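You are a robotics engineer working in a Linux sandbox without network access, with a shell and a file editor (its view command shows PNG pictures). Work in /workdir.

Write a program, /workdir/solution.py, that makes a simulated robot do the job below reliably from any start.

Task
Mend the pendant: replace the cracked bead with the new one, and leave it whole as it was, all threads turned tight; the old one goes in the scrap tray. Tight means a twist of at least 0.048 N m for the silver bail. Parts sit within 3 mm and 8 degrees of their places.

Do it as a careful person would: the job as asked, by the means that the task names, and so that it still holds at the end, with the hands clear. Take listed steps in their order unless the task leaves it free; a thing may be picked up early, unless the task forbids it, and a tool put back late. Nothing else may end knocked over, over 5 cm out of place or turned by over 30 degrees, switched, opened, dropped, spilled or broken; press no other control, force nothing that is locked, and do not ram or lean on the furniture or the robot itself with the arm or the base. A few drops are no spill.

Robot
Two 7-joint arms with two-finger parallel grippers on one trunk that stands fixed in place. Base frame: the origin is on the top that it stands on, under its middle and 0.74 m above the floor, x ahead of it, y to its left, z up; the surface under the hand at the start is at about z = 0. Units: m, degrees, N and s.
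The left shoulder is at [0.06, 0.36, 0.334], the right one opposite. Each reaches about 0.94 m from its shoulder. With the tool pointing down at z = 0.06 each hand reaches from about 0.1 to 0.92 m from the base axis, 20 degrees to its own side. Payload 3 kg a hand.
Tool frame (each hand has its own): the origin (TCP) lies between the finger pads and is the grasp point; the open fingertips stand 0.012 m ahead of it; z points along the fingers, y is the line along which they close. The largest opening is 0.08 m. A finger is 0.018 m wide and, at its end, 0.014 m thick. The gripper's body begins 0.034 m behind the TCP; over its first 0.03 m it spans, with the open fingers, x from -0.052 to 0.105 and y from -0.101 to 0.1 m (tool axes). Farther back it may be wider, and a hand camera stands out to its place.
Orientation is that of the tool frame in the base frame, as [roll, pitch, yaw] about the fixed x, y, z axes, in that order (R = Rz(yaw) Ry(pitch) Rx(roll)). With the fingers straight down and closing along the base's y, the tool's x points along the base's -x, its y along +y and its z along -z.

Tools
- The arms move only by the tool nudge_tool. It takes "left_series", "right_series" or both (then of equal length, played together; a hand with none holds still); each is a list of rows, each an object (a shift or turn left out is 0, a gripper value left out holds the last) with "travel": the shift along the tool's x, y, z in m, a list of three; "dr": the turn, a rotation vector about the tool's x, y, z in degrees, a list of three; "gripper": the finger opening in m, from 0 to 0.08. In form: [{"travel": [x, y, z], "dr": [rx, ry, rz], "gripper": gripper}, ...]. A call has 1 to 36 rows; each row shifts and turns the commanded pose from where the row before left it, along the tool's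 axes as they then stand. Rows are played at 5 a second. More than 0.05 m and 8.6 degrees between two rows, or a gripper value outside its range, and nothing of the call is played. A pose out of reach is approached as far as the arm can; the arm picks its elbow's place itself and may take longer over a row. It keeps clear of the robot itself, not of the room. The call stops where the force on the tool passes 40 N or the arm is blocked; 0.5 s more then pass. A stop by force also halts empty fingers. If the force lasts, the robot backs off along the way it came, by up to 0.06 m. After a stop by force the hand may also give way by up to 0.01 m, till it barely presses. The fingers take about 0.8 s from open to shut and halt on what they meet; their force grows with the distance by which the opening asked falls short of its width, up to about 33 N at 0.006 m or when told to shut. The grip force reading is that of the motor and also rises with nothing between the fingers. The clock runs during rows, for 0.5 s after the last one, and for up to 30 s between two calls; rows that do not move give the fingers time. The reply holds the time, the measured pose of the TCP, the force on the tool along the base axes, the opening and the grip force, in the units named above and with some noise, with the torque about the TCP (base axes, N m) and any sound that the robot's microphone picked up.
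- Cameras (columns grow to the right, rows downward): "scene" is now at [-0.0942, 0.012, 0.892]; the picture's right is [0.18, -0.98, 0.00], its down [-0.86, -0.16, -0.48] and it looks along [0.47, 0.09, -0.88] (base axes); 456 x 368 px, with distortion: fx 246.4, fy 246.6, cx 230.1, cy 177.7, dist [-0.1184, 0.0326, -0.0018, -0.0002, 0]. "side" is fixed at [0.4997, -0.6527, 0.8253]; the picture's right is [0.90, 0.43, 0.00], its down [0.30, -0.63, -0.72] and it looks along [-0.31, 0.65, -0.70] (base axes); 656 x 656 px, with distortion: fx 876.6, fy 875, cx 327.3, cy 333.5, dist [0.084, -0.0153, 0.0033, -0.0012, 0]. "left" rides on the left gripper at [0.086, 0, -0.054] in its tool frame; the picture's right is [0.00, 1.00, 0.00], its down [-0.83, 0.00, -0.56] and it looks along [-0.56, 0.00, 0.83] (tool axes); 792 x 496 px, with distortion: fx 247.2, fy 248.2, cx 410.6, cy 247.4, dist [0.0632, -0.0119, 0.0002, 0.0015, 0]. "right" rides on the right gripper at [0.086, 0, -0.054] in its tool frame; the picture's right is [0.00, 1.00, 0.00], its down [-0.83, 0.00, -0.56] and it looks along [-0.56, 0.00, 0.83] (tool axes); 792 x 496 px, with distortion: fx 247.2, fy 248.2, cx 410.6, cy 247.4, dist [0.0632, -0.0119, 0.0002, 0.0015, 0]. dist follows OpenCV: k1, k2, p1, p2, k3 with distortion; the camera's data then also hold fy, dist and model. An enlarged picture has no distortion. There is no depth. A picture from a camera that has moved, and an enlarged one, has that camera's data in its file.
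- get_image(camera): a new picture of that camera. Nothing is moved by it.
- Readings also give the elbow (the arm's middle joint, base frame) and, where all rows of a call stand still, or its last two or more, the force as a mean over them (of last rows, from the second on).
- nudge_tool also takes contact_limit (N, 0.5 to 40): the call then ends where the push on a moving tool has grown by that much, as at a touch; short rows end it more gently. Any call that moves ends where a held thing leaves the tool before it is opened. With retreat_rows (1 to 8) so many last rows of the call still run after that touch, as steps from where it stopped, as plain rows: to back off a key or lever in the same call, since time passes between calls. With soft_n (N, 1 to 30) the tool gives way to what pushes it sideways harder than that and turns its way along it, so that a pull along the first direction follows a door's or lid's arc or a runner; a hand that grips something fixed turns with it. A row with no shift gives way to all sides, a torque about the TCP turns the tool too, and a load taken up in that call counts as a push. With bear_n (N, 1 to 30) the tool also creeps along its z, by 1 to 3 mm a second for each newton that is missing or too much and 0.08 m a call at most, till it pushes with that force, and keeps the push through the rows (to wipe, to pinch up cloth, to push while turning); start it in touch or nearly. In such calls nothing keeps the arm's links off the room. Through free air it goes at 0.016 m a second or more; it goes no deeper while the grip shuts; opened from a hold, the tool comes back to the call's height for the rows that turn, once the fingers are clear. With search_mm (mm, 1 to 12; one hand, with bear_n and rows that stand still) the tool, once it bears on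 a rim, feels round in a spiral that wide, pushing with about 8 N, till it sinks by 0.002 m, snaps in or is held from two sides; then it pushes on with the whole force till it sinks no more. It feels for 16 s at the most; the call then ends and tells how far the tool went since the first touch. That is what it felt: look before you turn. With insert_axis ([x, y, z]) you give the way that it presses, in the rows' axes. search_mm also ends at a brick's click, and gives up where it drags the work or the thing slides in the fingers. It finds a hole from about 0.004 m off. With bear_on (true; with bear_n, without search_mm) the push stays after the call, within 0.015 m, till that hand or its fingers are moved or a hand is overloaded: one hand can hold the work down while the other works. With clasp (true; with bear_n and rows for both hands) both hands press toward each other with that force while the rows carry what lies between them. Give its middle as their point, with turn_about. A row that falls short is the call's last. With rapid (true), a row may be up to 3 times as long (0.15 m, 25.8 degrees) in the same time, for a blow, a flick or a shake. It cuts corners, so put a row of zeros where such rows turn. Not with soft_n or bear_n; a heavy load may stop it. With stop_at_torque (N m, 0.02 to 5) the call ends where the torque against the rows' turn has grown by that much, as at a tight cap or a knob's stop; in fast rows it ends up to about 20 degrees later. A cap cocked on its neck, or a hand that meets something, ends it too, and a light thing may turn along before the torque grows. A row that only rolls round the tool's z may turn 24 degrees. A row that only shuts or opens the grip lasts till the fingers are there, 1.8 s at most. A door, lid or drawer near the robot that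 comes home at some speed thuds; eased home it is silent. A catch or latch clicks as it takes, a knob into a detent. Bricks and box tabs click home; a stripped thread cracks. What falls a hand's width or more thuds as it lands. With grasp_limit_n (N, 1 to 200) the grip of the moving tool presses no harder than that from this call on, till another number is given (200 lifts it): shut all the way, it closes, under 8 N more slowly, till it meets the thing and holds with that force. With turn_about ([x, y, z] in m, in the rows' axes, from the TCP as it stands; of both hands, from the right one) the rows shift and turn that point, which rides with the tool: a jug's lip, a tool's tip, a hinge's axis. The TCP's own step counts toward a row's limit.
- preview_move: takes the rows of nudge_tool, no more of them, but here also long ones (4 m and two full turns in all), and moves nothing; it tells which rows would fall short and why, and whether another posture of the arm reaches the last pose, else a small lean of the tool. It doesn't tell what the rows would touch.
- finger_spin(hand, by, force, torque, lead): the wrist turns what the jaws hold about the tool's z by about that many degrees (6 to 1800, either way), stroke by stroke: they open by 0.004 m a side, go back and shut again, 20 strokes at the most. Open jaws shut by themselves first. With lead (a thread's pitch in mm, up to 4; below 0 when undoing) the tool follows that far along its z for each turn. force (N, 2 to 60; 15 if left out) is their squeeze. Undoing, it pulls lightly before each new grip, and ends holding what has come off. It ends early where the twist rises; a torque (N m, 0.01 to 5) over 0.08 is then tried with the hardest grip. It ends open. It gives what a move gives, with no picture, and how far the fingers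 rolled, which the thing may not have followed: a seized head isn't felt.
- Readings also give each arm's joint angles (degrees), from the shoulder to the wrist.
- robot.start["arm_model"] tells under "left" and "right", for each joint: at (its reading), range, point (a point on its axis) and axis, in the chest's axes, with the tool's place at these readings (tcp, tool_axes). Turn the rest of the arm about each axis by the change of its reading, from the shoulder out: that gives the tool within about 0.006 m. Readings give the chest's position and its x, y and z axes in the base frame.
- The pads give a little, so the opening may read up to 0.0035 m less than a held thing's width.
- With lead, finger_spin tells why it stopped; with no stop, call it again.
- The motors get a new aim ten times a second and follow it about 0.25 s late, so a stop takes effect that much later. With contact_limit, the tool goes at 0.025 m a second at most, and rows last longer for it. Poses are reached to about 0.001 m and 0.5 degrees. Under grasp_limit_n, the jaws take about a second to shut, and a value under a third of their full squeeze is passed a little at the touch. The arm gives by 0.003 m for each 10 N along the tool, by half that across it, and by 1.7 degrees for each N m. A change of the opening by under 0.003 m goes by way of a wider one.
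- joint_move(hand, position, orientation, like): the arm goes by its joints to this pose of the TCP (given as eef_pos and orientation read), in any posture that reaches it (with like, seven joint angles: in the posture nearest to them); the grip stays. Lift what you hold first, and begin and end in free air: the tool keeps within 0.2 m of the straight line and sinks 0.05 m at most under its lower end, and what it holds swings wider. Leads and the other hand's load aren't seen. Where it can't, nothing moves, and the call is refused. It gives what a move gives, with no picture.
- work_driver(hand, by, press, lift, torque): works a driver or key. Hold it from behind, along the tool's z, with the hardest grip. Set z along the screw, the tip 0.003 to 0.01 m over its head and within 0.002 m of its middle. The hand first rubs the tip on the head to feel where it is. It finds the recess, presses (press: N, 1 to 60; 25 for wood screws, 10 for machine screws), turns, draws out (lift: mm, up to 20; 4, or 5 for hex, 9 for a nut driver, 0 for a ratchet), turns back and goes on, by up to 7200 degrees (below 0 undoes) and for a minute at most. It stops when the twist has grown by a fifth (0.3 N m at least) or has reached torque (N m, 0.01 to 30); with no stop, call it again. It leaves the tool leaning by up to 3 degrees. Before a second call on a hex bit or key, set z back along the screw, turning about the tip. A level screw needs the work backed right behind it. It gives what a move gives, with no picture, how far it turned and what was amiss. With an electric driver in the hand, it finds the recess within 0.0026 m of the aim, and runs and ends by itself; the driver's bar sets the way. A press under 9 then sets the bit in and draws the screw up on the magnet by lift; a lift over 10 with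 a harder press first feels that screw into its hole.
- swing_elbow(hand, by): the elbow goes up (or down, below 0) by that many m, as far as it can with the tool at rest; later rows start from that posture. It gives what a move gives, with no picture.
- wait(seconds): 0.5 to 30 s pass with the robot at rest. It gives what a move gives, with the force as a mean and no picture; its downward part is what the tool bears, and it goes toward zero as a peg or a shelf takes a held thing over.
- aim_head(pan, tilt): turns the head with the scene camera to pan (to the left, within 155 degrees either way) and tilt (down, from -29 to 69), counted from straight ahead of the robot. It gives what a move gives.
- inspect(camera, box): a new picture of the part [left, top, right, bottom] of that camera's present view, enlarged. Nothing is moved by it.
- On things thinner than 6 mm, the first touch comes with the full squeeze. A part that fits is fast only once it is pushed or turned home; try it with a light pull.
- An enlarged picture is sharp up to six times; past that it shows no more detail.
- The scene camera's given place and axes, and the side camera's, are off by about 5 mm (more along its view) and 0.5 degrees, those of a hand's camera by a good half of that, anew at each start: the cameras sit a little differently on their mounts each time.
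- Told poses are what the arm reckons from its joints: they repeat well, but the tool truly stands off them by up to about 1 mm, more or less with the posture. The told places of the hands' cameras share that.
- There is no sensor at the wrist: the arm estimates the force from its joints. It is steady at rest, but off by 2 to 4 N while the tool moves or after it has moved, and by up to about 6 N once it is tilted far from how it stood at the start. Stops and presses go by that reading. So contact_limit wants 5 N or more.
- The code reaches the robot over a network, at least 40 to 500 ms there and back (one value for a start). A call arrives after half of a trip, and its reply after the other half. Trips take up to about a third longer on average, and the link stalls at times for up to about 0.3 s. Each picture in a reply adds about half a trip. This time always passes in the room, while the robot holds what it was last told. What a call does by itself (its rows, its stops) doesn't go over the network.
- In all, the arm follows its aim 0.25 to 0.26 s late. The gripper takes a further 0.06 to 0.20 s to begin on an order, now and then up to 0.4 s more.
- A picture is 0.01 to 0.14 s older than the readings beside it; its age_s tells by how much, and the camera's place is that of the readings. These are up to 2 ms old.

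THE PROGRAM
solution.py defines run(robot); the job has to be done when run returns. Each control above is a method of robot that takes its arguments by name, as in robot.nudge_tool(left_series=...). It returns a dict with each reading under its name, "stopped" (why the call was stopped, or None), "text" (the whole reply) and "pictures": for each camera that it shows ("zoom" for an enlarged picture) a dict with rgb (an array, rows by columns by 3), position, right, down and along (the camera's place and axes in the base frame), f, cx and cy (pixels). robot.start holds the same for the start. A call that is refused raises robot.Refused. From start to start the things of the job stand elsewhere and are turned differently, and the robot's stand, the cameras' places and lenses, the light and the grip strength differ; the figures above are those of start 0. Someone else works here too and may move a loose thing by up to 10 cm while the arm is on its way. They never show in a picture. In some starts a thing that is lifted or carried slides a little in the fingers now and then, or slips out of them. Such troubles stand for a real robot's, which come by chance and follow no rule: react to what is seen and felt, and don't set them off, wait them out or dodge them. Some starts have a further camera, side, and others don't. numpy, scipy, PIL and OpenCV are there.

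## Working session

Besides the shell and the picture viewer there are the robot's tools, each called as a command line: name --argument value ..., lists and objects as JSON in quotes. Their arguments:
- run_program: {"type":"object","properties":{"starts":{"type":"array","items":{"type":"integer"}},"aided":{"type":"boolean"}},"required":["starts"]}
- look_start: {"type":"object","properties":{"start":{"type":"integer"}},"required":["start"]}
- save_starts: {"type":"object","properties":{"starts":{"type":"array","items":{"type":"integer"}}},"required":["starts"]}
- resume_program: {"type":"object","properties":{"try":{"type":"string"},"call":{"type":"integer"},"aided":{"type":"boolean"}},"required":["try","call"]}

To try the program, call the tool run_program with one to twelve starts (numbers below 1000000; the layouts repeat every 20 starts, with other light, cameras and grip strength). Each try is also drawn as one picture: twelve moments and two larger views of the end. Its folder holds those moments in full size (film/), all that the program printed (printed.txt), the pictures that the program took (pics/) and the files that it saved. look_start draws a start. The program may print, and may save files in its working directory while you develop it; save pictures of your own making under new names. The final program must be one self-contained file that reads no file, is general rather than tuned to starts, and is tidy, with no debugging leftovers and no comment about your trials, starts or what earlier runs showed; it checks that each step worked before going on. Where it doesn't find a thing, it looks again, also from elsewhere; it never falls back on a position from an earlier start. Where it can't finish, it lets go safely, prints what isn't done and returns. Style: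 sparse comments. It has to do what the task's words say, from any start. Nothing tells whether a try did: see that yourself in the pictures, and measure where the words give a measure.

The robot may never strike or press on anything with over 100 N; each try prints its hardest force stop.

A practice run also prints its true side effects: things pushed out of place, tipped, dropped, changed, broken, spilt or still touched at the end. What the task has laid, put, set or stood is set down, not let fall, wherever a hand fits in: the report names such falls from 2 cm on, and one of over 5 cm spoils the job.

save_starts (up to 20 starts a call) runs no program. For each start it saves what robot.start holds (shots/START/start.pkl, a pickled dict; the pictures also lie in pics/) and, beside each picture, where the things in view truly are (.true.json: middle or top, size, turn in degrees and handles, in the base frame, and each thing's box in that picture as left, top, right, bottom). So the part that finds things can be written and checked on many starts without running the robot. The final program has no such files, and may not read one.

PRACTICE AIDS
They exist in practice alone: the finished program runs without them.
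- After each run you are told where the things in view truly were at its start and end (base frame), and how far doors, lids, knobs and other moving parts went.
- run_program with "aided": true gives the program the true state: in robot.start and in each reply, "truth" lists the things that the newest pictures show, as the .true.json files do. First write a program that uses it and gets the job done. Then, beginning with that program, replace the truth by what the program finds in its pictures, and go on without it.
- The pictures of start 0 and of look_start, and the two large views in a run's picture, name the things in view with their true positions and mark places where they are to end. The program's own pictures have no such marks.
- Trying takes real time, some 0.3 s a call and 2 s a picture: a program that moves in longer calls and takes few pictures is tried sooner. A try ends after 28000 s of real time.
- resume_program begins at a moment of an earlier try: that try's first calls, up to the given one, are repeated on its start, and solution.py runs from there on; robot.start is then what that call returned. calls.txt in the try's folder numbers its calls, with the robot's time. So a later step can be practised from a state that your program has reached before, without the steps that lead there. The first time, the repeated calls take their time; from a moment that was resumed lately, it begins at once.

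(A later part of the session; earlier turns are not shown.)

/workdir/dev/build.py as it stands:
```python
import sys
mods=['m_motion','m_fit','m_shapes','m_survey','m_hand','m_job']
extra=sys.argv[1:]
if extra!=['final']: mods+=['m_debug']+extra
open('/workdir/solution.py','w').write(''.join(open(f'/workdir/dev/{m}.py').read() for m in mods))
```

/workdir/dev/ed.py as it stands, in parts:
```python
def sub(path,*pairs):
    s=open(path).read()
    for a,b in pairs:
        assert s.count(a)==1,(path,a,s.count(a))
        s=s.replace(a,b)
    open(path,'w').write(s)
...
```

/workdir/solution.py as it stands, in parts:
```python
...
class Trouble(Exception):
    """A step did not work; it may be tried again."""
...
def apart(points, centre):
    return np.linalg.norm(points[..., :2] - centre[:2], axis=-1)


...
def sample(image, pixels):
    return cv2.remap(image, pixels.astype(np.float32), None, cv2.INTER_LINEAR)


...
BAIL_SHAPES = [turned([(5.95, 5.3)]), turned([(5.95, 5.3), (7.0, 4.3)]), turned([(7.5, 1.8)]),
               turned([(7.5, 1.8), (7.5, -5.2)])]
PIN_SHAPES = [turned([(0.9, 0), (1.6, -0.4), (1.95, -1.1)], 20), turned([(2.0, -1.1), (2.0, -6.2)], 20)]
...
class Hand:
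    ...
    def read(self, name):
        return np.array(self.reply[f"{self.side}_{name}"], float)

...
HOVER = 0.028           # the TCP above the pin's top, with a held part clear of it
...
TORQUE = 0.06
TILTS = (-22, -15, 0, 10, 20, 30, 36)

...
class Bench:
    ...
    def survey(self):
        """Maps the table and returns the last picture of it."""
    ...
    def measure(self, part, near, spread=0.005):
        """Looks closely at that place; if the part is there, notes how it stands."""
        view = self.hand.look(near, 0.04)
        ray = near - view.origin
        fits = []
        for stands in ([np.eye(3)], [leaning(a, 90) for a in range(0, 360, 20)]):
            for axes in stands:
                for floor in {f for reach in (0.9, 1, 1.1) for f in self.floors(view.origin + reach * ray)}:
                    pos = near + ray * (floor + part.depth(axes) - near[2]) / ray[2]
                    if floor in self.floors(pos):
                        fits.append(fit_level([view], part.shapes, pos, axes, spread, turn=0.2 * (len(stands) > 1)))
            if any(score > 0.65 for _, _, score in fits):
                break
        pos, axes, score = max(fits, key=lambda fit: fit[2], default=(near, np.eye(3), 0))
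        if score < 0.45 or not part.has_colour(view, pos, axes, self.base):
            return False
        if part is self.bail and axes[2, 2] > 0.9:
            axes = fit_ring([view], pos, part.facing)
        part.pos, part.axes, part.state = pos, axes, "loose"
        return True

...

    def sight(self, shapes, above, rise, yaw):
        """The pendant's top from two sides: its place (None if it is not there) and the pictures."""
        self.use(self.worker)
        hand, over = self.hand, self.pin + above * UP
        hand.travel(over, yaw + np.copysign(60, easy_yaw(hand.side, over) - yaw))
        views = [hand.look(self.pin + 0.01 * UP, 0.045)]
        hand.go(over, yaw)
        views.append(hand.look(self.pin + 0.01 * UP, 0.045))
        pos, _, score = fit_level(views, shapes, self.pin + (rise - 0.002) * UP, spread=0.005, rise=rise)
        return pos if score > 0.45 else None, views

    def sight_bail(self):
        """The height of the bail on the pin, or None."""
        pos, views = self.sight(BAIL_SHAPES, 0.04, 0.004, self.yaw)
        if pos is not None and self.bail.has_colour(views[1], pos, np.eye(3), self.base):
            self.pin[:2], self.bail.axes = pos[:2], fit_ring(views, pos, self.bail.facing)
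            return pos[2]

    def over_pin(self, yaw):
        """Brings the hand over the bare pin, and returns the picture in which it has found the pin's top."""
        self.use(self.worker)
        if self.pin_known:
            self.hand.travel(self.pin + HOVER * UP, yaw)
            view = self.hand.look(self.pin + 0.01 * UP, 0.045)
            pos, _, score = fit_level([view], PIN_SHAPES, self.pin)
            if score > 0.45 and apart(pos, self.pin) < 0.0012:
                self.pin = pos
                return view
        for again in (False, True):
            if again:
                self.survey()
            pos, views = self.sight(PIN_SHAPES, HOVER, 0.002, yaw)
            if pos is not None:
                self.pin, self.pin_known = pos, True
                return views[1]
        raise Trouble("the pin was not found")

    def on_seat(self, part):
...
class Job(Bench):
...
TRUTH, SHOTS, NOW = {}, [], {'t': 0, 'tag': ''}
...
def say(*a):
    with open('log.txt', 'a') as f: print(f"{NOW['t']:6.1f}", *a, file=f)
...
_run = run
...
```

```bash
cd /workdir/dev; cat m_fit.py m_shapes.py m_survey.py m_debug.py; wc -l m_hand.py; head -20 m_hand.py; cat ed.py odd.py bail.py
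```

```text
# ---------------------------------------------------------------- pictures

class View:
    """A picture taken from origin; the rows of axes are its right, down and along."""

    def __init__(self, picture, origin, axes, blinds=()):
        self.rgb, self.origin, self.axes = picture["rgb"], origin, axes
        self.focal = np.array([picture["f"], picture.get("fy", picture["f"])])
        self.centre = np.array([picture["cx"], picture["cy"]])
        self.dist = picture.get("dist")
        self.slopes = {}
        self.covers = [polygon(self.project(cloud))[1:] for cloud in blinds]

    def project(self, points):
        d = (points - self.origin) @ self.axes.T
        flat = d[..., :2] / np.maximum(d[..., 2:], 1e-3)
        if self.dist is not None:
            r2 = np.minimum((flat ** 2).sum(-1, keepdims=True), 4.0)
            bend = np.array([self.dist[3], self.dist[2]])
            flat = flat * (1 + self.dist[0] * r2 + self.dist[1] * r2 ** 2 + 2 * flat @ bend[:, None]) + r2 * bend
        return flat * self.focal + self.centre

    def inside(self, pixels, margin=3):
        return ((pixels > margin) & (pixels < np.array(self.rgb.shape[1::-1]) - margin)).all(-1)

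    def scale(self, point):
        """Pixels per metre there."""
        return self.focal[0] / max((point - self.origin) @ self.axes[2], 0.02)

    def edges(self, pixels, normals, blur):
        """The step in colour across the normals, less that along them."""
        if blur not in self.slopes:
            smooth = cv2.GaussianBlur(np.sqrt(self.rgb.astype(np.float32) + 4), (0, 0), blur)
            self.slopes[blur] = [cv2.Sobel(smooth, -1, dx, 1 - dx, scale=blur * 2.5 / 8) for dx in (1, 0)]
        gx, gy = (sample(g, pixels) for g in self.slopes[blur])
        nx, ny = normals.T.astype(np.float32)[:, :, None]
        return np.linalg.norm(gx * nx + gy * ny, axis=-1) - np.linalg.norm(gx * ny - gy * nx, axis=-1)


def polygon(pixels):
    """The convex hull: which points, where they are, and each side's outward normal."""
    order = cv2.convexHull(pixels.astype(np.float32), returnPoints=False)[:, 0]
    corners = pixels[order]
    return order, corners, unit((np.roll(corners, -1, 0) - corners)[:, ::-1] * [1, -1] + 1e-9)


def sample(image, pixels):
    return cv2.remap(image, pixels.astype(np.float32), None, cv2.INTER_LINEAR)


def saturate(step):
    step = np.maximum(step, 0)
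    return step / (step + 0.8)


# ---------------------------------------------------------------- fitting shapes to pictures

def turned(profile, sides=40):
    """Points on a body of revolution about z; the profile is (radius, z) in mm."""
    angles = np.linspace(0, 2 * np.pi, sides, endpoint=False)
    return np.vstack([np.c_[r * np.cos(angles), r * np.sin(angles), np.full(sides, z)] for r, z in profile]) / 1000


def outline(view, shapes, pos, axes, spacing=0.0006):
    """Points on the outlines of convex shapes, each of which hides the later ones, and their normals."""
    points, normals, covers = [], [], list(view.covers)
    for cloud in shapes:
        order, corners, outward = polygon(view.project(cloud @ axes.T + pos))
        length = np.linalg.norm(np.roll(corners, -1, 0) - corners, axis=1) + 1e-9
        ends = np.cumsum(length)
        total = ends[-1] if len(order) > 2 else ends[0]
        count = int(np.clip(total / (spacing * view.scale(pos)), 6, 120))
        at = (np.arange(count) + 0.5) * total / count
        i = np.searchsorted(ends, at)
        rest = ((ends[i] - at) / length[i])[:, None]
        spots = cloud[order[i]] * rest + cloud[np.roll(order, -1)[i]] * (1 - rest)
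        pixels = view.project(spots @ axes.T + pos)
        shown = np.ones(count, bool)
        for cover, facing in covers:
            shown &= ((pixels[:, None] - cover) * facing).sum(-1).max(1) > 1.5
        points.append(spots[shown])
        normals.append(outward[i][shown])
        if len(order) > 2:
            covers.append((corners, outward))
    return np.vstack(points), np.vstack(normals)


def search(views, shapes, pos, axes, offsets, step):
    """The best of the offsets from pos, and its score."""
    total = np.zeros(len(offsets))
    for view in views:
        points, normals = outline(view, shapes, pos, axes, 2 * step)
        pixels = view.project(points @ axes.T + pos + offsets[:, None])
        blur = max(round(0.5 * step * view.scale(pos)), 1)
        total += saturate(view.edges(pixels, normals, blur)).mean(1)
    return pos + offsets[total.argmax()], total.max() / len(views)


def grid(spread, step, frame=np.eye(3)):
    ticks = [np.arange(-round(s / step), round(s / step) + 1) * step for s in spread]
    return np.stack(np.meshgrid(*ticks), -1).reshape(-1, 3) @ frame.T


def refine(views, shapes, pos, axes, freedom, frame=np.eye(3), prior=None):
    """Pulls the outlines onto the edges. freedom: how far pos (m) and axes (rad) may go along frame."""
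    freedom = np.asarray(freedom, float)
    state = np.r_[frame.T @ (pos - (pos if prior is None else prior)), 0, 0, 0]
    base, upright = pos - frame @ state[:3], axes

    def pose(s):
        return base + frame @ s[:3], Rotation.from_rotvec(frame @ s[3:]).as_matrix() @ upright

    for reach in (0.0008, 0.0005, 0.0003, 0.0003, 0.0003):
        pos, axes = pose(state)
        rows, gaps, weights, scores = [], [], [], []
        for view in views:
            points, normals = outline(view, shapes, pos, axes)
            pixels, scale = view.project(points @ axes.T + pos), view.scale(pos)
            ticks = np.linspace(-1, 1, 25)
            span = max(reach * scale, 2.0)
            steps = view.edges(pixels + span * ticks[:, None, None] * normals, normals, 1.5)
            best = (steps * np.exp(-ticks[:, None] ** 2)).argmax(0)
            weight = saturate(steps[best, np.arange(len(best))]) * view.inside(pixels) / (1 + (3 * ticks[best]) ** 2)
            moved = [pose(state + 1e-4 * e) for e in np.eye(6)]
            rows.append(np.array([((view.project(points @ r.T + p) - pixels) * normals).sum(1) for p, r in moved]).T
                        / (1e-4 * scale))
            gaps.append(span * ticks[best] / scale)
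            weights.append(weight)
            scores.append(saturate(steps[10:15].max(0))[view.inside(pixels)].sum() / len(best))
        rows, gaps, weights = np.vstack(rows), np.concatenate(gaps), np.concatenate(weights) / 0.0002 ** 2
        stiffness = 1 / np.maximum(freedom, 1e-7) ** 2
        state = state + np.linalg.solve(rows.T * weights @ rows + np.diag(stiffness),
                                        rows.T * weights @ gaps - stiffness * state)
    return (*pose(state), np.mean(scores))


def pad_edges(opening):
    lines = np.array([[(-8.5, 1, -5.55), (-8.5, 7.5, -5.55)], [(8, 2, 10.25), (8, 8.5, 10.25)],
                      [(8.5, 9.45, -4.5), (8.5, 9.45, 9)], [(-7.5, 8.15, -5.55), (7.5, 8.15, -5.55)],
                      [(-8.5, 0, -5), (-8.5, 0, 0)]]) / 1000 + [0, opening / 2, 0]
    return [*lines, *(lines * [1, -1, 1])]


def pad_blocks(opening):
    block = box_points((-0.009, opening / 2 - 0.0008, -0.006), (0.009, opening / 2 + 0.015, 0.0115), 1.0)
    return [block, block * [1, -1, 1]]


def bead_shapes(radius, height):
    """The mouth of the bore, the liner's rim and the rounded body, about the bead's middle."""
    half = height / 2
    corner = 0.5 * half
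    arc = np.radians([0, 20, 40, 60])
    profile = [(radius - corner * (1 - np.cos(a)), s * (half - corner * (1 - np.sin(a)))) for a in arc for s in (1, -1)]
    return [turned([(3.4, half)]), turned([(3.95, half)]), turned(profile)]


BAIL_SHAPES = [turned([(5.95, 5.3)]), turned([(5.95, 5.3), (7.0, 4.3)]), turned([(7.5, 1.8)]),
               turned([(7.5, 1.8), (7.5, -5.2)])]
PIN_SHAPES = [turned([(0.9, 0), (1.6, -0.4), (1.95, -1.1)], 20), turned([(2.0, -1.1), (2.0, -6.2)], 20)]
RING_SHAPES = [turned([(4.5 + 1.1 * np.cos(a), 1.1 * np.sin(a)) for a in np.linspace(-1.5, 1.5, 9)], 24)[:, [0, 2, 1]]
               + 0.0098 * UP]


# ---------------------------------------------------------------- maps of the table

CELL = 0.0015
TONE_SPREAD = np.array([0.2, 0.22, 0.35])
AREA = np.stack(np.meshgrid(np.arange(0.04, 0.54, CELL), np.arange(-0.42, 0.42, CELL), indexing="ij"), -1)


def tones(rgb):
    """Redness, blueness and brightness, on log scales."""
    r, g, b = np.moveaxis(np.log(np.asarray(rgb, np.float32) + 4), -1, 0)
    return np.stack([r - g, b - g, (r + g + b) / 3], -1)


def from_above(view, height):
    """The tones of the plane at that height, and where the picture shows it."""
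    points = np.dstack([AREA, np.full(AREA.shape[:2], height)])
    pixels = view.project(points)
    shown = view.inside(pixels) & (unit(points - view.origin) @ view.axes[2] > 0.45)
    return cv2.GaussianBlur(tones(sample(view.rgb, pixels)), (0, 0), 0.8), shown


def disc(radius):
    return cv2.getStructuringElement(cv2.MORPH_ELLIPSE, (2 * round(radius / CELL) + 1,) * 2)


def patches(mask, thin=0.003):
    """The places of the cells in each sizeable patch of the mask, the largest first."""
    labels, count = ndimage.label(cv2.morphologyEx(mask.astype(np.uint8), cv2.MORPH_OPEN, disc(thin)))
    sizes = np.bincount(labels.ravel())[1:]
    return [AREA[labels == i + 1].astype(np.float32) for i in np.argsort(-sizes)[:6] if sizes[i] > 400]


def board_tone(view):
    tone, shown = from_above(view, BOARD_Z)
    blue = np.where(shown, np.minimum(tone[..., 1], 0.15 - tone[..., 0]), -1)
    window = (round(0.14 / CELL), round(0.3 / CELL))
    i, j = np.unravel_index(ndimage.uniform_filter(blue, window, mode="constant", cval=-1).argmax(), blue.shape)
    near = (np.abs(AREA - AREA[i, j]) < [0.07, 0.15]).all(-1)
    return np.median(tone[near & shown], 0)


def find_board(view, base):
    tone, shown = from_above(view, BOARD_Z)
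    for cells in patches(shown & (np.linalg.norm((tone - base) * [1, 1, 0.15], axis=-1) < 0.24)):
        centre, sides, turn = cv2.minAreaRect(cells)
        if abs(min(sides) - 0.2) < 0.03 and abs(max(sides) - 0.4) < 0.04:
            return Slab(np.array(centre), turn, np.array(sides) / 2 + 0.006)


def find_tray(view, base):
    tone, shown = from_above(view, 0.018)
    tone -= base
    for cells in patches(shown & (tone[..., 0] > 0.6) & (tone[..., 0] + tone[..., 1] > 0.16), 0.0015):
        centre, sides, turn = cv2.minAreaRect(cells)
        if 0.062 < min(sides) and max(sides) < 0.1 and len(cells) * CELL ** 2 > 0.5 * np.prod(sides):
            return Slab(np.array(centre), turn, np.full(2, 0.0375))


def find_vice(view, base):
    tone, shown = from_above(view, VICE_Z)
    grey = shown * np.exp(-(((tone - base - [0.12, -0.27, 0.05]) / [0.2, 0.17, 0.8]) ** 2).sum(-1))
    inner, outer = (cv2.filter2D(grey, -1, k / k.sum()) for k in (disc(VICE_RADIUS), disc(1.4 * VICE_RADIUS)))
    match = 2 * (inner - outer) * (AREA[..., 0] < 0.33)
    if match.max() > 0.25:
        return np.r_[AREA[np.unravel_index(match.argmax(), match.shape)], VICE_Z]


def find_leaflet(view, base):
    """The edge on which it stands, as a flat slab."""
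    tone, shown = from_above(view, 0.0)
    paper = shown & ((tone - base) @ [-1, 1, 0.3] > -0.47) & (tone[..., 2] > base[2] + 0.6)
    for cells in patches(ndimage.binary_fill_holes(paper), 0.0015)[:1]:
        corners = cv2.approxPolyDP(cv2.convexHull(cells), 0.006, True)[:, 0].astype(float)
        sides = np.roll(corners, -1, 0) - corners
        i = (-sides[:, 1] - 0.5 * np.abs(sides[:, 0])).argmax()
        if np.linalg.norm(sides[i]) > 0.15:
            return Slab(corners[i] + sides[i] / 2, azimuth(sides[i]) + 90, np.array([0, np.linalg.norm(sides[i]) / 2]))


def blobs(view, base, part):
    """How much each place looks like the part: a small spot unlike all round it, of about its colour."""
    tone, shown = from_above(view, BOARD_Z + part.radius)
    spot = disc(0.7 * part.radius)
    tone = (tone - base) / TONE_SPREAD
    middle = cv2.filter2D(tone, -1, spot / spot.sum())
    steps = [np.linalg.norm(middle - np.roll(tone, np.round(heading(a)[:2] * (part.radius + 0.007) / CELL).astype(int),
                                             (0, 1)), axis=-1) for a in range(0, 360, 30)]
    unlike = np.linalg.norm(middle - np.array(part.tone) / TONE_SPREAD, axis=-1)
    return np.minimum(np.sort(steps, 0)[1], 3) / (1 + unlike ** 2 / 3) * ndimage.binary_erosion(shown, iterations=4)


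# ================================================================ development only
import pickle, time, re
np.set_printoptions(precision=4, suppress=True, linewidth=220, floatmode='fixed')
TRUTH, SHOTS, NOW = {}, [], {'t': 0, 'tag': ''}
NAMES = {'bail': 'silver bail'}
class Spy:
    def __init__(self, robot): self._r = robot; self.start = robot.start; self.Refused = robot.Refused; self._see(robot.start)
    def _see(self, r):
        for t in r.get('truth', []) or []:
            if 'centre' in t: TRUTH[t['name']] = dict(t, at=r.get('time'))
        NOW['t'] = r.get('time', NOW['t'])
    def __getattr__(self, name):
        f = getattr(self._r, name)
        def call(**k):
            r = f(**k); self._see(r)
            if name == 'preview_move':
                if 'every row' not in r['text']: say('preview', r['text'][:170])
                return r
            snd = re.findall(r'(?:sound|heard)[^;]*', r['text'], re.I)
            if snd: say('SOUND', snd)
            if name == 'finger_spin' and TRUTH: self._see(self._r.get_image(camera=k['hand'])); say('  after spin', TRUTH['silver bail']['yaw'], 'vice', TRUTH.get('pendant vice', {}).get('yaw'))
            if r.get('stopped') or name in ('finger_spin', 'swing_elbow'):
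                s = k.get('hand') or ('left' if 'left_series' in k else 'right')
                say(name, {a: b for a, b in k.items() if 'series' not in a}, r[s + '_eef_pos'], r[s + '_contact_force'], 'w', r[s + '_width'], 'rolled', r.get('fingers rolled'), '|', str(r.get('stopped'))[:90])
            for s in ('left', 'right'):
                if s + '_elbow' in r and r[s + '_elbow'][2] < 0.49 and s + '_series' in k: say('LOW ELBOW', s, r[s + '_elbow'], r[s + '_eef_pos'])
            return r
        return call
def say(*a):
    with open('log.txt', 'a') as f: print(f"{NOW['t']:6.1f}", *a, file=f)
def truth_of(part):
    t = TRUTH.get(NAMES.get(part.name, part.name))
    return '' if t is None else f"true {t['centre']} tilt {t['tilt']} yaw {t['yaw']}"
def wrap(owner, name, after=None, before=None):
    f = getattr(owner, name) if isinstance(owner, type) else owner[name]
    def g(*a, **k):
        if before: before(*a, **k)
        r = f(*a, **k)
        if after: after(r, *a, **k)
        return r
    setattr(owner, name, g) if isinstance(owner, type) else owner.__setitem__(name, g)
FITS = []
def _fit(r, views, shapes, pos, *a, **k): FITS.append((r, pos))
wrap(globals(), 'fit_level', _fit)
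def last():
    (p, R, s), g = max(FITS, key=lambda f: f[0][2]) if FITS else ((0, 0, 0), 0); n = len(FITS); FITS.clear()
    return f"fit {p} score {s:.2f} moved {np.round((p - g) * 1000, 1).tolist() if n else ''} n={n} up {np.round(R[:, 2], 2).tolist() if n else ''}"
def _look(v, self, *a, **k):
    ok, jpg = cv2.imencode('.png', v.rgb)
    SHOTS.append(dict(t=NOW['t'], tag=NOW['tag'], side=self.side, png=jpg, origin=v.origin, axes=v.axes, focal=v.focal, centre=v.centre, dist=v.dist, pos=self.pos, rot=self.axes, width=self.width, truth=dict(TRUTH), point=a[0] if a else None))
wrap(Hand, 'look', _look)
wrap(Hand, 'calibrate', lambda r, h: say('calibrate', h.side, r, h.lens))
def _step(j, part, goal): NOW['tag'] = f'{part.name}|{part.state}|{goal}'; say('STEP', part.name, part.state, '->', goal)
wrap(Job, 'step', before=_step)
wrap(Bench, 'survey', lambda r, j: say('survey board', j.board.centre, j.board.half, 'tray', j.tray.centre, 'pin', j.pin, 'leaf', j.leaflet and j.leaflet.centre))
COL = []
_hc = Part.has_colour
def hc(self, view, pos, axes, base):
    pixels = view.project(0.8 * self.shapes[-1] @ axes.T + pos)
    tone = np.median(tones(sample(view.rgb, pixels[None])[0]), 0) - base
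    COL[:] = [np.round(tone.astype(float), 2).tolist(), round(float(np.linalg.norm((tone - self.tone) / TONE_SPREAD)), 1)]
    return _hc(self, view, pos, axes, base)
Part.has_colour = hc
def col():
    c = list(COL); COL.clear(); return c
wrap(Bench, 'measure', lambda r, j, part, *a: say('  measure', part.name, r, last(), col(), truth_of(part), 'ring', round(part.facing, 1)))
wrap(Bench, 'sight', lambda r, j, *a: say('  sight', last(), TRUTH.get('pendant vice', {}).get('centre'), truth_of(j.bail)))
wrap(Bench, 'sight_bail', lambda r, j: say('  bail', r, col(), 'ring', round(j.bail.facing, 1), 'vice yaw', TRUTH.get('pendant vice', {}).get('yaw')))
wrap(Bench, 'scrapped', lambda r, j, v: say('  scrapped', r, j.cracked.pos, truth_of(j.cracked)))
wrap(Bench, 'over_pin', lambda r, j, y: FITS and say('  pin', round(y), last(), TRUTH.get('pendant vice', {}).get('centre')))
wrap(Bench, 'on_seat', lambda r, j, part: say('  on_seat', r, last(), col(), truth_of(part)))
wrap(Job, 'sits_well', lambda r, j, part, v: say('  sits_well', r, last(), j.grasp, truth_of(part), 'tcp', j.hand.pos))
wrap(Job, 'choose', lambda r, j, hand, st, o, th: say('  choose', hand.side, r and (r.pos, round(float(r.yaw)), r.tilt, 'room', round(float(room_for(hand.side, r, o, th)), 2))))
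wrap(Job, 'note_grasp', lambda r, j, part, *a: say('  grasp', part.name, 'w', j.hand.width, j.grasp))
wrap(Hand, 'lower', lambda r, h, *a: say('  lower short', round(r * 1000, 1), h.pos, h.read('contact_force').round(1).tolist()))
_run = run
import builtins
def print(*a, **k):
    if 'file' not in k: say('PRINT', *a)
    builtins.print(*a, **k)
def run(robot):
    t = time.time()
    try: (globals().get('experiment') or _run)(Spy(robot))
    finally:
        pickle.dump(SHOTS, open('shots.pkl', 'wb')); builtins.print('sim', NOW['t']); say('END; cpu', round(time.process_time()), 'wall', round(time.time() - t))
135 m_hand.py


# ---------------------------------------------------------------- hands

def rows_between(start, end, steps, lean=np.zeros(3)):
    """Rows for a straight move from one stance to another, in these shares; a lean to the side is taken out."""
    def axes_at(done):
        angles = np.multiply(start[1:], 1 - done) + np.multiply(end[1:], done)
        return attitude(*angles) @ Rotation.from_rotvec(lean * (1 - done), degrees=True).as_matrix()

    return [{"travel": (axes_at(done - step).T @ (end.pos - start.pos) * step).tolist(),
             "dr": rotation_vector(axes_at(done - step).T @ axes_at(done)).tolist()}
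            for step, done in zip(steps, np.cumsum(steps))]


class Hand:
    def __init__(self, robot, side):
        self.robot, self.side, self.reply = robot, side, robot.start
        self.sign = 1 if side == "left" else -1
        self.wide = robot.start["pictures"][side]
def sub(path,*pairs):
    s=open(path).read()
    for a,b in pairs:
        assert s.count(a)==1,(path,a,s.count(a))
        s=s.replace(a,b)
    open(path,'w').write(s)
def between(path,a,b):
    s=open(path).read(); i=s.index(a); return s[i:s.index(b,i)]
J='m_job.py'
import sys,re,glob
# prints the unusual lines of logs
for f in sorted(glob.glob(f'/workdir/runs/{sys.argv[1]}*/log.txt'),key=lambda f:int(re.search(r'start(\d+)',f)[1])):
    print('==',f.split('/')[-2]); steps=[]
    for l in open(f):
        l=l.rstrip(); m=re.search(r'score (\d\.\d+)',l); mv=re.search(r'moved \[([-\d.]+), ([-\d.]+)',l)
        odd=any(k in l for k in('False','None [','PRINT','LOW','preview','swing','left the tool','blocked','END')) or l.endswith('None') and 'finger_spin' not in l and ' pin ' not in l
        if m and float(m[1])<.54: odd=True
        if mv and max(abs(float(mv[1])),abs(float(mv[2])))>(1.0 if 'sits_well' in l or ' pin ' in l else 3.5): odd=True
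        r=re.search(r"'room', ([\d.]+)",l)
        if r and float(r[1])<.45: odd=True
        s=re.search(r'lower short ([-\d.]+)',l)
        if s and float(s[1])>2 and 'tray' not in steps[-1]: odd=True
        if 'STEP' in l:
            k=l[12:]
            if k in steps and 'bail pin' not in k or 'lost' in k: odd=True
            steps.append(k)
        if 'mended' in l or 'END' in l or 'STEP bail' in l or 'swing' in l or 'LOW ELBOW' in l and ' 0.2' in l.split('] [')[-1][6:12]: odd=False
        if 'SOUND' in l: odd=True
        if odd: print(re.sub(r' +',' ',l)[:int(sys.argv[2]) if len(sys.argv)>2 else 230])
import sys,re,glob
for f in sorted(glob.glob(f'/workdir/runs/{sys.argv[1]}*/log.txt')):
    L=open(f).read().split('\n'); i=next((i for i,l in enumerate(L) if 'bail loose -> tight' in l),None)
    if i is None: continue
    o=[f.split('/')[-2][4:]]; o.append('r0 '+re.search(r'ring (\S+)',next(l for l in L if '  bail ' in l))[1])
    for l in L[i:]:
        ty=re.search(r'tilt \d+ yaw (\S+)',l)
        if 'bail tight -> loose' in l: o.append('\n     REDO')
        elif 'measure bail' in l: o.append(f"m({float(ty[1]):.0f}/{l.split('ring')[1].strip()})")
        elif '  pin ' in l: o.append('hy'+l.split()[2])
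        elif 'sits_well' in l: o.append(f"{'put' if 'True' in l else 'SLID'}({float(ty[1]):.0f})")
        elif 'lower short' in l and o[-1][:3] in('put','low'): o.append('low'+l.split()[3])
        elif 'finger_spin' in l:
            r=float(re.search(r'rolled (\S+)',l)[1]); o.append(f"[{r:.0f}{'!' if 'rose' in l else ''}]")
        elif '  sight' in l: t=ty[1] if ty else '?'
        elif '  bail ' in l:
            s=f"{float(t):.0f}/v{l.split('vice yaw')[1].strip()[:-2]}"
            if o[-1]!=s: o.append(s)
    print(' '.join(o))
```

```bash
cd /workdir; grep -l "left the tool" runs/*/log.txt runs/*/printed.txt 2>/dev/null; for f in $(grep -l "left the tool" runs/*/log.txt); do echo == $f; grep -B5 -A9 "left the tool" $f | cut -c1-230 | head -50; done; grep -B4 -A4 "left the tool" runs/014_start8/printed.txt | cut -c1-250
```

```text
runs/020_start3/log.txt
runs/021_start38/log.txt
runs/014_start8/printed.txt
runs/020_start3/printed.txt
runs/021_start38/printed.txt
== runs/020_start3/log.txt
 247.6   measure amber bead True fit [ 0.2646 -0.0915  0.0145] score 0.82 moved [0.0, 0.8, 0.0] n=1 up [-0.0, 0.0, 1.0] [[0.68, -0.95, -0.03], 0.8] true [0.264, -0.091, 0.015] tilt 0 yaw -153.0
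 247.6 STEP cracked bead pin -> tray
 254.0   pin -15 fit [ 0.2100 -0.0196  0.1402] score 0.58 moved [0.3, -0.2, -0.0] n=1 up [0.0, -0.0, 1.0] [0.21, -0.02, 0.074]
 261.1   lower short 0.8 [ 0.2128 -0.0208  0.0986] [-0.4, -0.7, -1.2]
 263.3   grasp cracked bead w 0.0207 [-0.0024  0.0000  0.0076]
 265.9 nudge_tool {} [0.2132, -0.0209, 0.1682] [-0.4, -0.8, -0.1] w 0.0 rolled None | stopped in row 9 (left hand): the held thing left the tool; the commanded pose is now the 
 265.9 PRINT cracked bead: the left hand stopped in row 9 (left hand): the held thing left the tool; the commanded pose is now the measured one
 270.9 STEP cracked bead lost -> tray
 274.1   pin -15 fit [ 0.2101 -0.0197  0.1402] score 0.60 moved [0.0, -0.1, -0.0] n=1 up [0.0, -0.0, 1.0] [0.21, -0.02, 0.074]
 274.1   on_seat True fit [ 0.2100 -0.0196  0.0912] score 0.58 moved [-0.0, 0.1, 0.0] n=1 up [0.0, 0.0, 1.0] [[-0.29, -0.34, -0.32], 2.2] true [0.21, -0.02, 0.091] tilt 0 yaw -88.0
 274.1 STEP cracked bead pin -> tray
 277.7   pin -15 fit [ 0.2100 -0.0198  0.1402] score 0.59 moved [-0.0, -0.1, -0.0] n=1 up [0.0, -0.0, 1.0] [0.21, -0.02, 0.074]
 284.7   lower short 0.3 [ 0.2125 -0.0206  0.0981] [-1.3, -1.3, -0.6]
 287.0   grasp cracked bead w 0.0207 [-0.0025  0.0000  0.0071]
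 289.4 STEP cracked bead held -> tray
 289.4   choose left (array([0.2273, 0.1208, 0.0285]), 0, 25, 'room', 0.86)
== runs/021_start38/log.txt
 216.5   measure black bead True fit [ 0.1460 -0.1048  0.0135] score 0.73 moved [0.1, 0.5, 0.0] n=1 up [-0.0, -0.0, 1.0] [[0.18, -0.31, -0.41], 0.1] true [0.145, -0.105, 0.014] tilt 0 yaw -70.0 ring -0.0
 216.5 STEP amber bead pin -> loose
 221.5   pin -15 fit [ 0.2100 -0.0193  0.1404] score 0.57 moved [0.0, -0.1, 0.0] n=1 up [0.0, -0.0, 1.0] [0.21, -0.02, 0.074]
 226.9   lower short 0.3 [ 0.2108 -0.0194  0.1137] [-0.1, -0.6, 2.3]
 229.2   grasp amber bead w 0.0167 [ 0.0009 -0.0000  0.0077]
 231.4 nudge_tool {} [0.2103, -0.0191, 0.168] [0.1, -1.5, 0.7] w 0.0 rolled None | stopped in row 8 (left hand): the held thing left the tool; the commanded pose is now the 
 231.4 PRINT amber bead: the left hand stopped in row 8 (left hand): the held thing left the tool; the commanded pose is now the measured one
 236.1 STEP amber bead lost -> loose
 238.2   pin -15 fit [ 0.2099 -0.0192  0.1404] score 0.59 moved [-0.2, 0.1, -0.0] n=1 up [0.0, -0.0, 1.0] [0.21, -0.02, 0.074]
 238.2   on_seat True fit [ 0.2104 -0.0195  0.1059] score 0.62 moved [0.5, -0.3, -0.0] n=1 up [-0.0, -0.0, 1.0] [[0.68, -0.94, -0.19], 0.6] true [0.21, -0.02, 0.105] tilt 0 yaw -88.0
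 238.2 STEP amber bead pin -> loose
 241.8   pin -15 fit [ 0.2102 -0.0195  0.1404] score 0.61 moved [0.3, -0.3, 0.0] n=1 up [0.0, -0.0, 1.0] [0.21, -0.02, 0.074]
 246.8   lower short -0.3 [ 0.2101 -0.0194  0.1131] [0.5, -0.1, 1.5]
 249.0   grasp amber bead w 0.0167 [-0.0001 -0.0000  0.0072]
 251.2 STEP amber bead held -> loose
 251.2   choose left (array([0.2651, 0.0451, 0.0212]), -124, 0, 'room', 1.0)
  low pink bead t=188.8 w=0.0129 inhand [ 0.3 -0.2  7.9] tilt 0
parked True [ 0.145 -0.05   0.022] 14.66671520694645 pink bead [0.144, -0.05, 0.013] yaw -92.0 tilt 0
  gripped black bead t=204.3 w=0.015 inhand [-0.2  0.3  8.9] tilt 0
  off black bead t=206.8 w=0.015 inhand [ 0.3 -0.3  8.4] tilt 0
TROUBLE the right hand was stopped: stopped in row 10 (right hand): the held thing left the tool; the commanded pose is now the measured one
   silver bail [0.225, -0.09, 0.019] yaw 91.0 tilt 0
   pink bead [0.144, -0.05, 0.013] yaw -92.0 tilt 0
   black bead [0.143, 0.169, 0.014] yaw -36.0 tilt 0
   amber bead [0.21, 0.08, 0.105] yaw -90.0 tilt 0
```

```bash
cd /workdir; for f in runs/020*/log.txt runs/021*/log.txt; do echo "$(basename $(dirname $f)) slid: $(grep -c 'sits_well False' $f) measureFalse: $(grep -c 'measure .* False' $f) print: $(grep PRINT $f | cut -c13-70 | tr '\n' '|') $(grep END $f)"; done
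```

```text
020_start1 slid: 0 measureFalse: 0 print:  The pendant is mended.|  607.9 END; cpu 8 wall 952
020_start10 slid: 1 measureFalse: 1 print:  The pendant is mended.|  737.3 END; cpu 10 wall 1101
020_start11 slid: 0 measureFalse: 0 print:  cracked bead: the cracked bead has left the fingers| The pendant is mended.|  633.0 END; cpu 8 wall 1043
020_start13 slid: 0 measureFalse: 1 print:  The pendant is mended.|  647.2 END; cpu 9 wall 1007
020_start15 slid: 0 measureFalse: 1 print:  The pendant is mended.|  618.1 END; cpu 8 wall 1010
020_start16 slid: 0 measureFalse: 2 print:  The pendant is mended.|  653.2 END; cpu 9 wall 1016
020_start3 slid: 0 measureFalse: 0 print:  cracked bead: the left hand stopped in row 9 (left hand):| The pendant is mended.|  622.8 END; cpu 8 wall 1013
020_start4 slid: 0 measureFalse: 0 print:  new bead: there is no room to take the new bead| new bead: there is no room to take the new bead| new bead: there is no room to take the new bead| new bead: there is no room to take the new bead| new bead: there is no room to take the new bead| new bead: there is no room to take the new bead| new bead: there is no room to take the new bead| Not done: the new bead could not be brought to its place.|  321.2 END; cpu 10 wall 515
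020_start6 slid: 0 measureFalse: 0 print:  The pendant is mended.|  591.1 END; cpu 8 wall 957
020_start7 slid: 0 measureFalse: 1 print:  The pendant is mended.|  553.2 END; cpu 10 wall 907
020_start8 slid: 0 measureFalse: 0 print:  The pendant is mended.|  620.0 END; cpu 7 wall 1022
020_start9 slid: 0 measureFalse: 0 print:  The pendant is mended.|  627.9 END; cpu 7 wall 1013
021_start22 slid: 0 measureFalse: 0 print:  The pendant is mended.| 1298.3 END; cpu 27 wall 2833
021_start24 slid: 2 measureFalse: 1 print:  The pendant is mended.|  806.3 END; cpu 26 wall 1666
021_start25 slid: 0 measureFalse: 0 print:  The pendant is mended.|  733.0 END; cpu 18 wall 1465
021_start27 slid: 0 measureFalse: 0 print:  The pendant is mended.|  633.4 END; cpu 14 wall 1240
021_start28 slid: 0 measureFalse: 0 print:  The pendant is mended.| 1298.5 END; cpu 25 wall 2806
021_start29 slid: 0 measureFalse: 0 print:  The pendant is mended.| 1002.8 END; cpu 21 wall 2047
021_start30 slid: 0 measureFalse: 0 print:  The pendant is mended.|  967.7 END; cpu 22 wall 1951
021_start32 slid: 0 measureFalse: 1 print:  The pendant is mended.| 1022.7 END; cpu 21 wall 1983
021_start34 slid: 0 measureFalse: 0 print:  The pendant is mended.|  582.2 END; cpu 14 wall 1208
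021_start36 slid: 0 measureFalse: 0 print:  The pendant is mended.|  656.7 END; cpu 15 wall 1351
021_start37 slid: 0 measureFalse: 0 print:  The pendant is mended.|  532.0 END; cpu 15 wall 1129
021_start38 slid: 0 measureFalse: 0 print:  amber bead: the left hand stopped in row 8 (left hand): t| The pendant is mended.|  872.5 END; cpu 20 wall 1859
```

```bash
cd /workdir; grep -B12 -A12 "has left the fingers" runs/020_start11/log.txt | cut -c1-220; cat runs/020_start11/calls.txt | head -5; grep -n "left the tool" runs/020_start3/calls.txt runs/021_start38/calls.txt | cut -c1-300
```

```text
 215.5   pin 15 fit [ 0.2101 -0.0203  0.1396] score 0.73 moved [-0.0, -0.3, 0.0] n=1 up [0.0, 0.0, 1.0] [0.21, -0.02, 0.074]
 220.9   lower short 0.7 [ 0.2096 -0.0204  0.1133] [0.3, 0.5, 0.9]
 222.7   grasp amber bead w 0.0169 [-0.0005 -0.0000  0.0082]
 224.9 STEP amber bead held -> loose
 224.9   choose right (array([0.1455, 0.0449, 0.0222]), 173, 0, 'room', 0.68)
 236.7   lower short 0.3 [0.1459 0.0450 0.0225] [-0.1, 2.5, 0.9]
 239.2   measure amber bead True fit [0.1461 0.0452 0.0145] score 0.82 moved [0.4, 0.2, 0.0] n=1 up [0.0, -0.0, 1.0] [[0.68, -0.97, 0.14], 0.9] true [0.146, 0.045, 0.015] tilt 0 yaw 67.0
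 239.2 STEP cracked bead pin -> tray
 247.8   pin 15 fit [ 0.2100 -0.0204  0.1396] score 0.71 moved [-0.1, -0.0, 0.0] n=1 up [0.0, 0.0, 1.0] [0.21, -0.02, 0.074]
 254.7   lower short 0.1 [ 0.2124 -0.0195  0.0973] [0.4, -0.7, 1.5]
 256.5   grasp cracked bead w 0.0208 [-0.0024 -0.0000  0.0069]
 259.6 STEP cracked bead held -> tray
 259.6 PRINT cracked bead: the cracked bead has left the fingers
 264.4 STEP cracked bead lost -> tray
 267.6   pin 15 fit [ 0.2105 -0.0201  0.1396] score 0.73 moved [0.5, 0.3, 0.0] n=1 up [0.0, 0.0, 1.0] [0.21, -0.02, 0.074]
 267.6   on_seat True fit [ 0.2102 -0.0205  0.0906] score 0.58 moved [-0.3, -0.4, 0.0] n=1 up [0.0, 0.0, 1.0] [[-0.4, -0.31, 0.16], 0.7] true [0.21, -0.02, 0.091] tilt 0 yaw -90.0
 267.6 STEP cracked bead pin -> tray
 270.8   pin 15 fit [ 0.2104 -0.0202  0.1396] score 0.75 moved [-0.0, -0.0, 0.0] n=1 up [0.0, 0.0, 1.0] [0.21, -0.02, 0.074]
 277.7   lower short -0.2 [ 0.2128 -0.0193  0.0970] [0.2, 0.0, 2.2]
 279.5   grasp cracked bead w 0.0208 [-0.0021 -0.0000  0.0066]
 282.1 STEP cracked bead held -> tray
 282.1   choose right (array([0.2243, 0.1205, 0.0290]), 46, 15, 'room', 0.89)
 291.0 nudge_tool {'contact_limit': 7} [0.2271, 0.1205, 0.031] [0.9, 0.0, 0.8] w 0.0205 rolled None | stopped in row 5 (right hand): the force on the tool changed by as much as was asked; the 
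 291.0   lower short 10.0 [0.2271 0.1205 0.0310] [0.9, 0.0, 0.8]
 293.6   measure cracked bead True fit [0.2307 0.1239 0.0200] score 0.70 moved [1.6, 1.3, 0.0] n=3 up [0.0, 0.0, 1.0] [[-0.3, -0.33, 0.29], 1.0] true [0.231, 0.124, 0.02] tilt 0 yaw -61.0
1 0.1 s inspect
2 2.9 s nudge_tool
3 3.0 s inspect
4 4.9 s nudge_tool
5 8.9 s nudge_tool
```

```bash
cd /workdir/dev; python - <<'E'
from ed import *
sub(J,
('''    def sight(self, shapes, above, rise, yaw):
        """The pendant's top from two sides: its place (None if it is not there) and the pictures."""''',
'''    def sight(self, shapes, above, rise, yaw):
        """The pendant's top from two sides: its place, the score and the pictures."""'''),
('''        return pos if score > 0.45 else None, views
''','''        return pos, score, views
'''),
('''        pos, views = self.sight(BAIL_SHAPES, 0.04, 0.004, self.yaw)
        if pos is not None and self.bail''','''        pos, score, views = self.sight(BAIL_SHAPES, 0.04, 0.004, self.yaw)
        if score > MATCH and self.bail'''),
('''        for again in (False, True):
            if again:
                self.survey()
            pos, views = self.sight(PIN_SHAPES, HOVER, 0.002, yaw)
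            if pos is not None:
                self.pin, self.pin_known = pos, True
                return views[1]
        raise Trouble("the pin was not found")
''','''        pos, score, views = self.sight(PIN_SHAPES, HOVER, 0.002, yaw)
        if score < MATCH:
            self.survey()
            pos, score, views = self.sight(PIN_SHAPES, HOVER, 0.002, yaw)
        if score < 0.75 * MATCH:
            raise Trouble("the pin was not found")
        self.pin, self.pin_known = pos, True
        return views[1]
'''),
('''TILTS = (-22''','''MATCH = 0.45            # the least score of a fit that is believed
TILTS = (-22'''))
s=open(J).read()
s=s.replace('score > 0.45','score > MATCH').replace('score < 0.45','score < MATCH')
open(J,'w').write(s)
E
cat > x_drop.py <<'E'


# ================================================================ drop test (development only)
import random
JOB = []
_init = Job.__init__
def _i(self, robot): _init(self, robot); JOB.append(self)
Job.__init__ = _i
_play = Hand.play
PLAN = {}
def play(self, rows, **o):
    j = JOB[0]
    held = [p for p in j.parts if p.state == 'held']
    if held and not o and NOW['tag']:
        part = held[0]; name, state, goal = NOW['tag'].split('|')
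        key = (name, 'on' if goal in ('pin', 'tight') else 'off')
        z = self.pos[2]; ax = self.axes; p = self.pos.copy()
        if PLAN.get(key):
            mode, v = PLAN[key][0]
            for k, r in enumerate(rows):
                p = p + ax @ np.array(r.get('travel', [0, 0, 0])); ax = ax @ Rotation.from_rotvec(r.get('dr', [0, 0, 0]), degrees=True).as_matrix()
                if (mode == 'z' and z < v <= p[2]) or (mode == 'xy' and apart(p, self.pos) > v and p[2] > .15):
                    PLAN[key].pop(0)
                    _play(self, rows[:k + 1])
                    _play(self, [{'gripper': self.width + .012}, {}, {'gripper': 0.0}])
                    self.reply = dict(self.reply, stopped='stopped: the held thing left the tool (INJECTED)')
                    say('DROP', name, self.pos)
                    return False
    return _play(self, rows, **o)
Hand.play = play
def experiment(robot):
    rnd = random.Random(int(abs(robot.start['left_eef_pos'][0] * 1e4 + robot.start['right_eef_pos'][1] * 1e7)))
    names = ['new bead', 'amber bead', 'black bead', 'pink bead']
    for n in rnd.sample(names, 2): PLAN[n, 'on'] = [('z', rnd.uniform(.07, .13))]
    if rnd.random() < .7: PLAN['bail', 'on'] = [('z', rnd.uniform(.07, .13))]
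    else: PLAN['bail', 'off'] = [('z', .165)]
    if rnd.random() < .5: PLAN[rnd.choice(['cracked bead', 'amber bead', 'pink bead']), 'off'] = [('xy', rnd.uniform(.01, .04))]
    say('PLAN', PLAN)
    _run(robot)
E
python build.py x_drop; cd ..; python -c "import ast;ast.parse(open('solution.py').read())"
```

```text
(no output)
```

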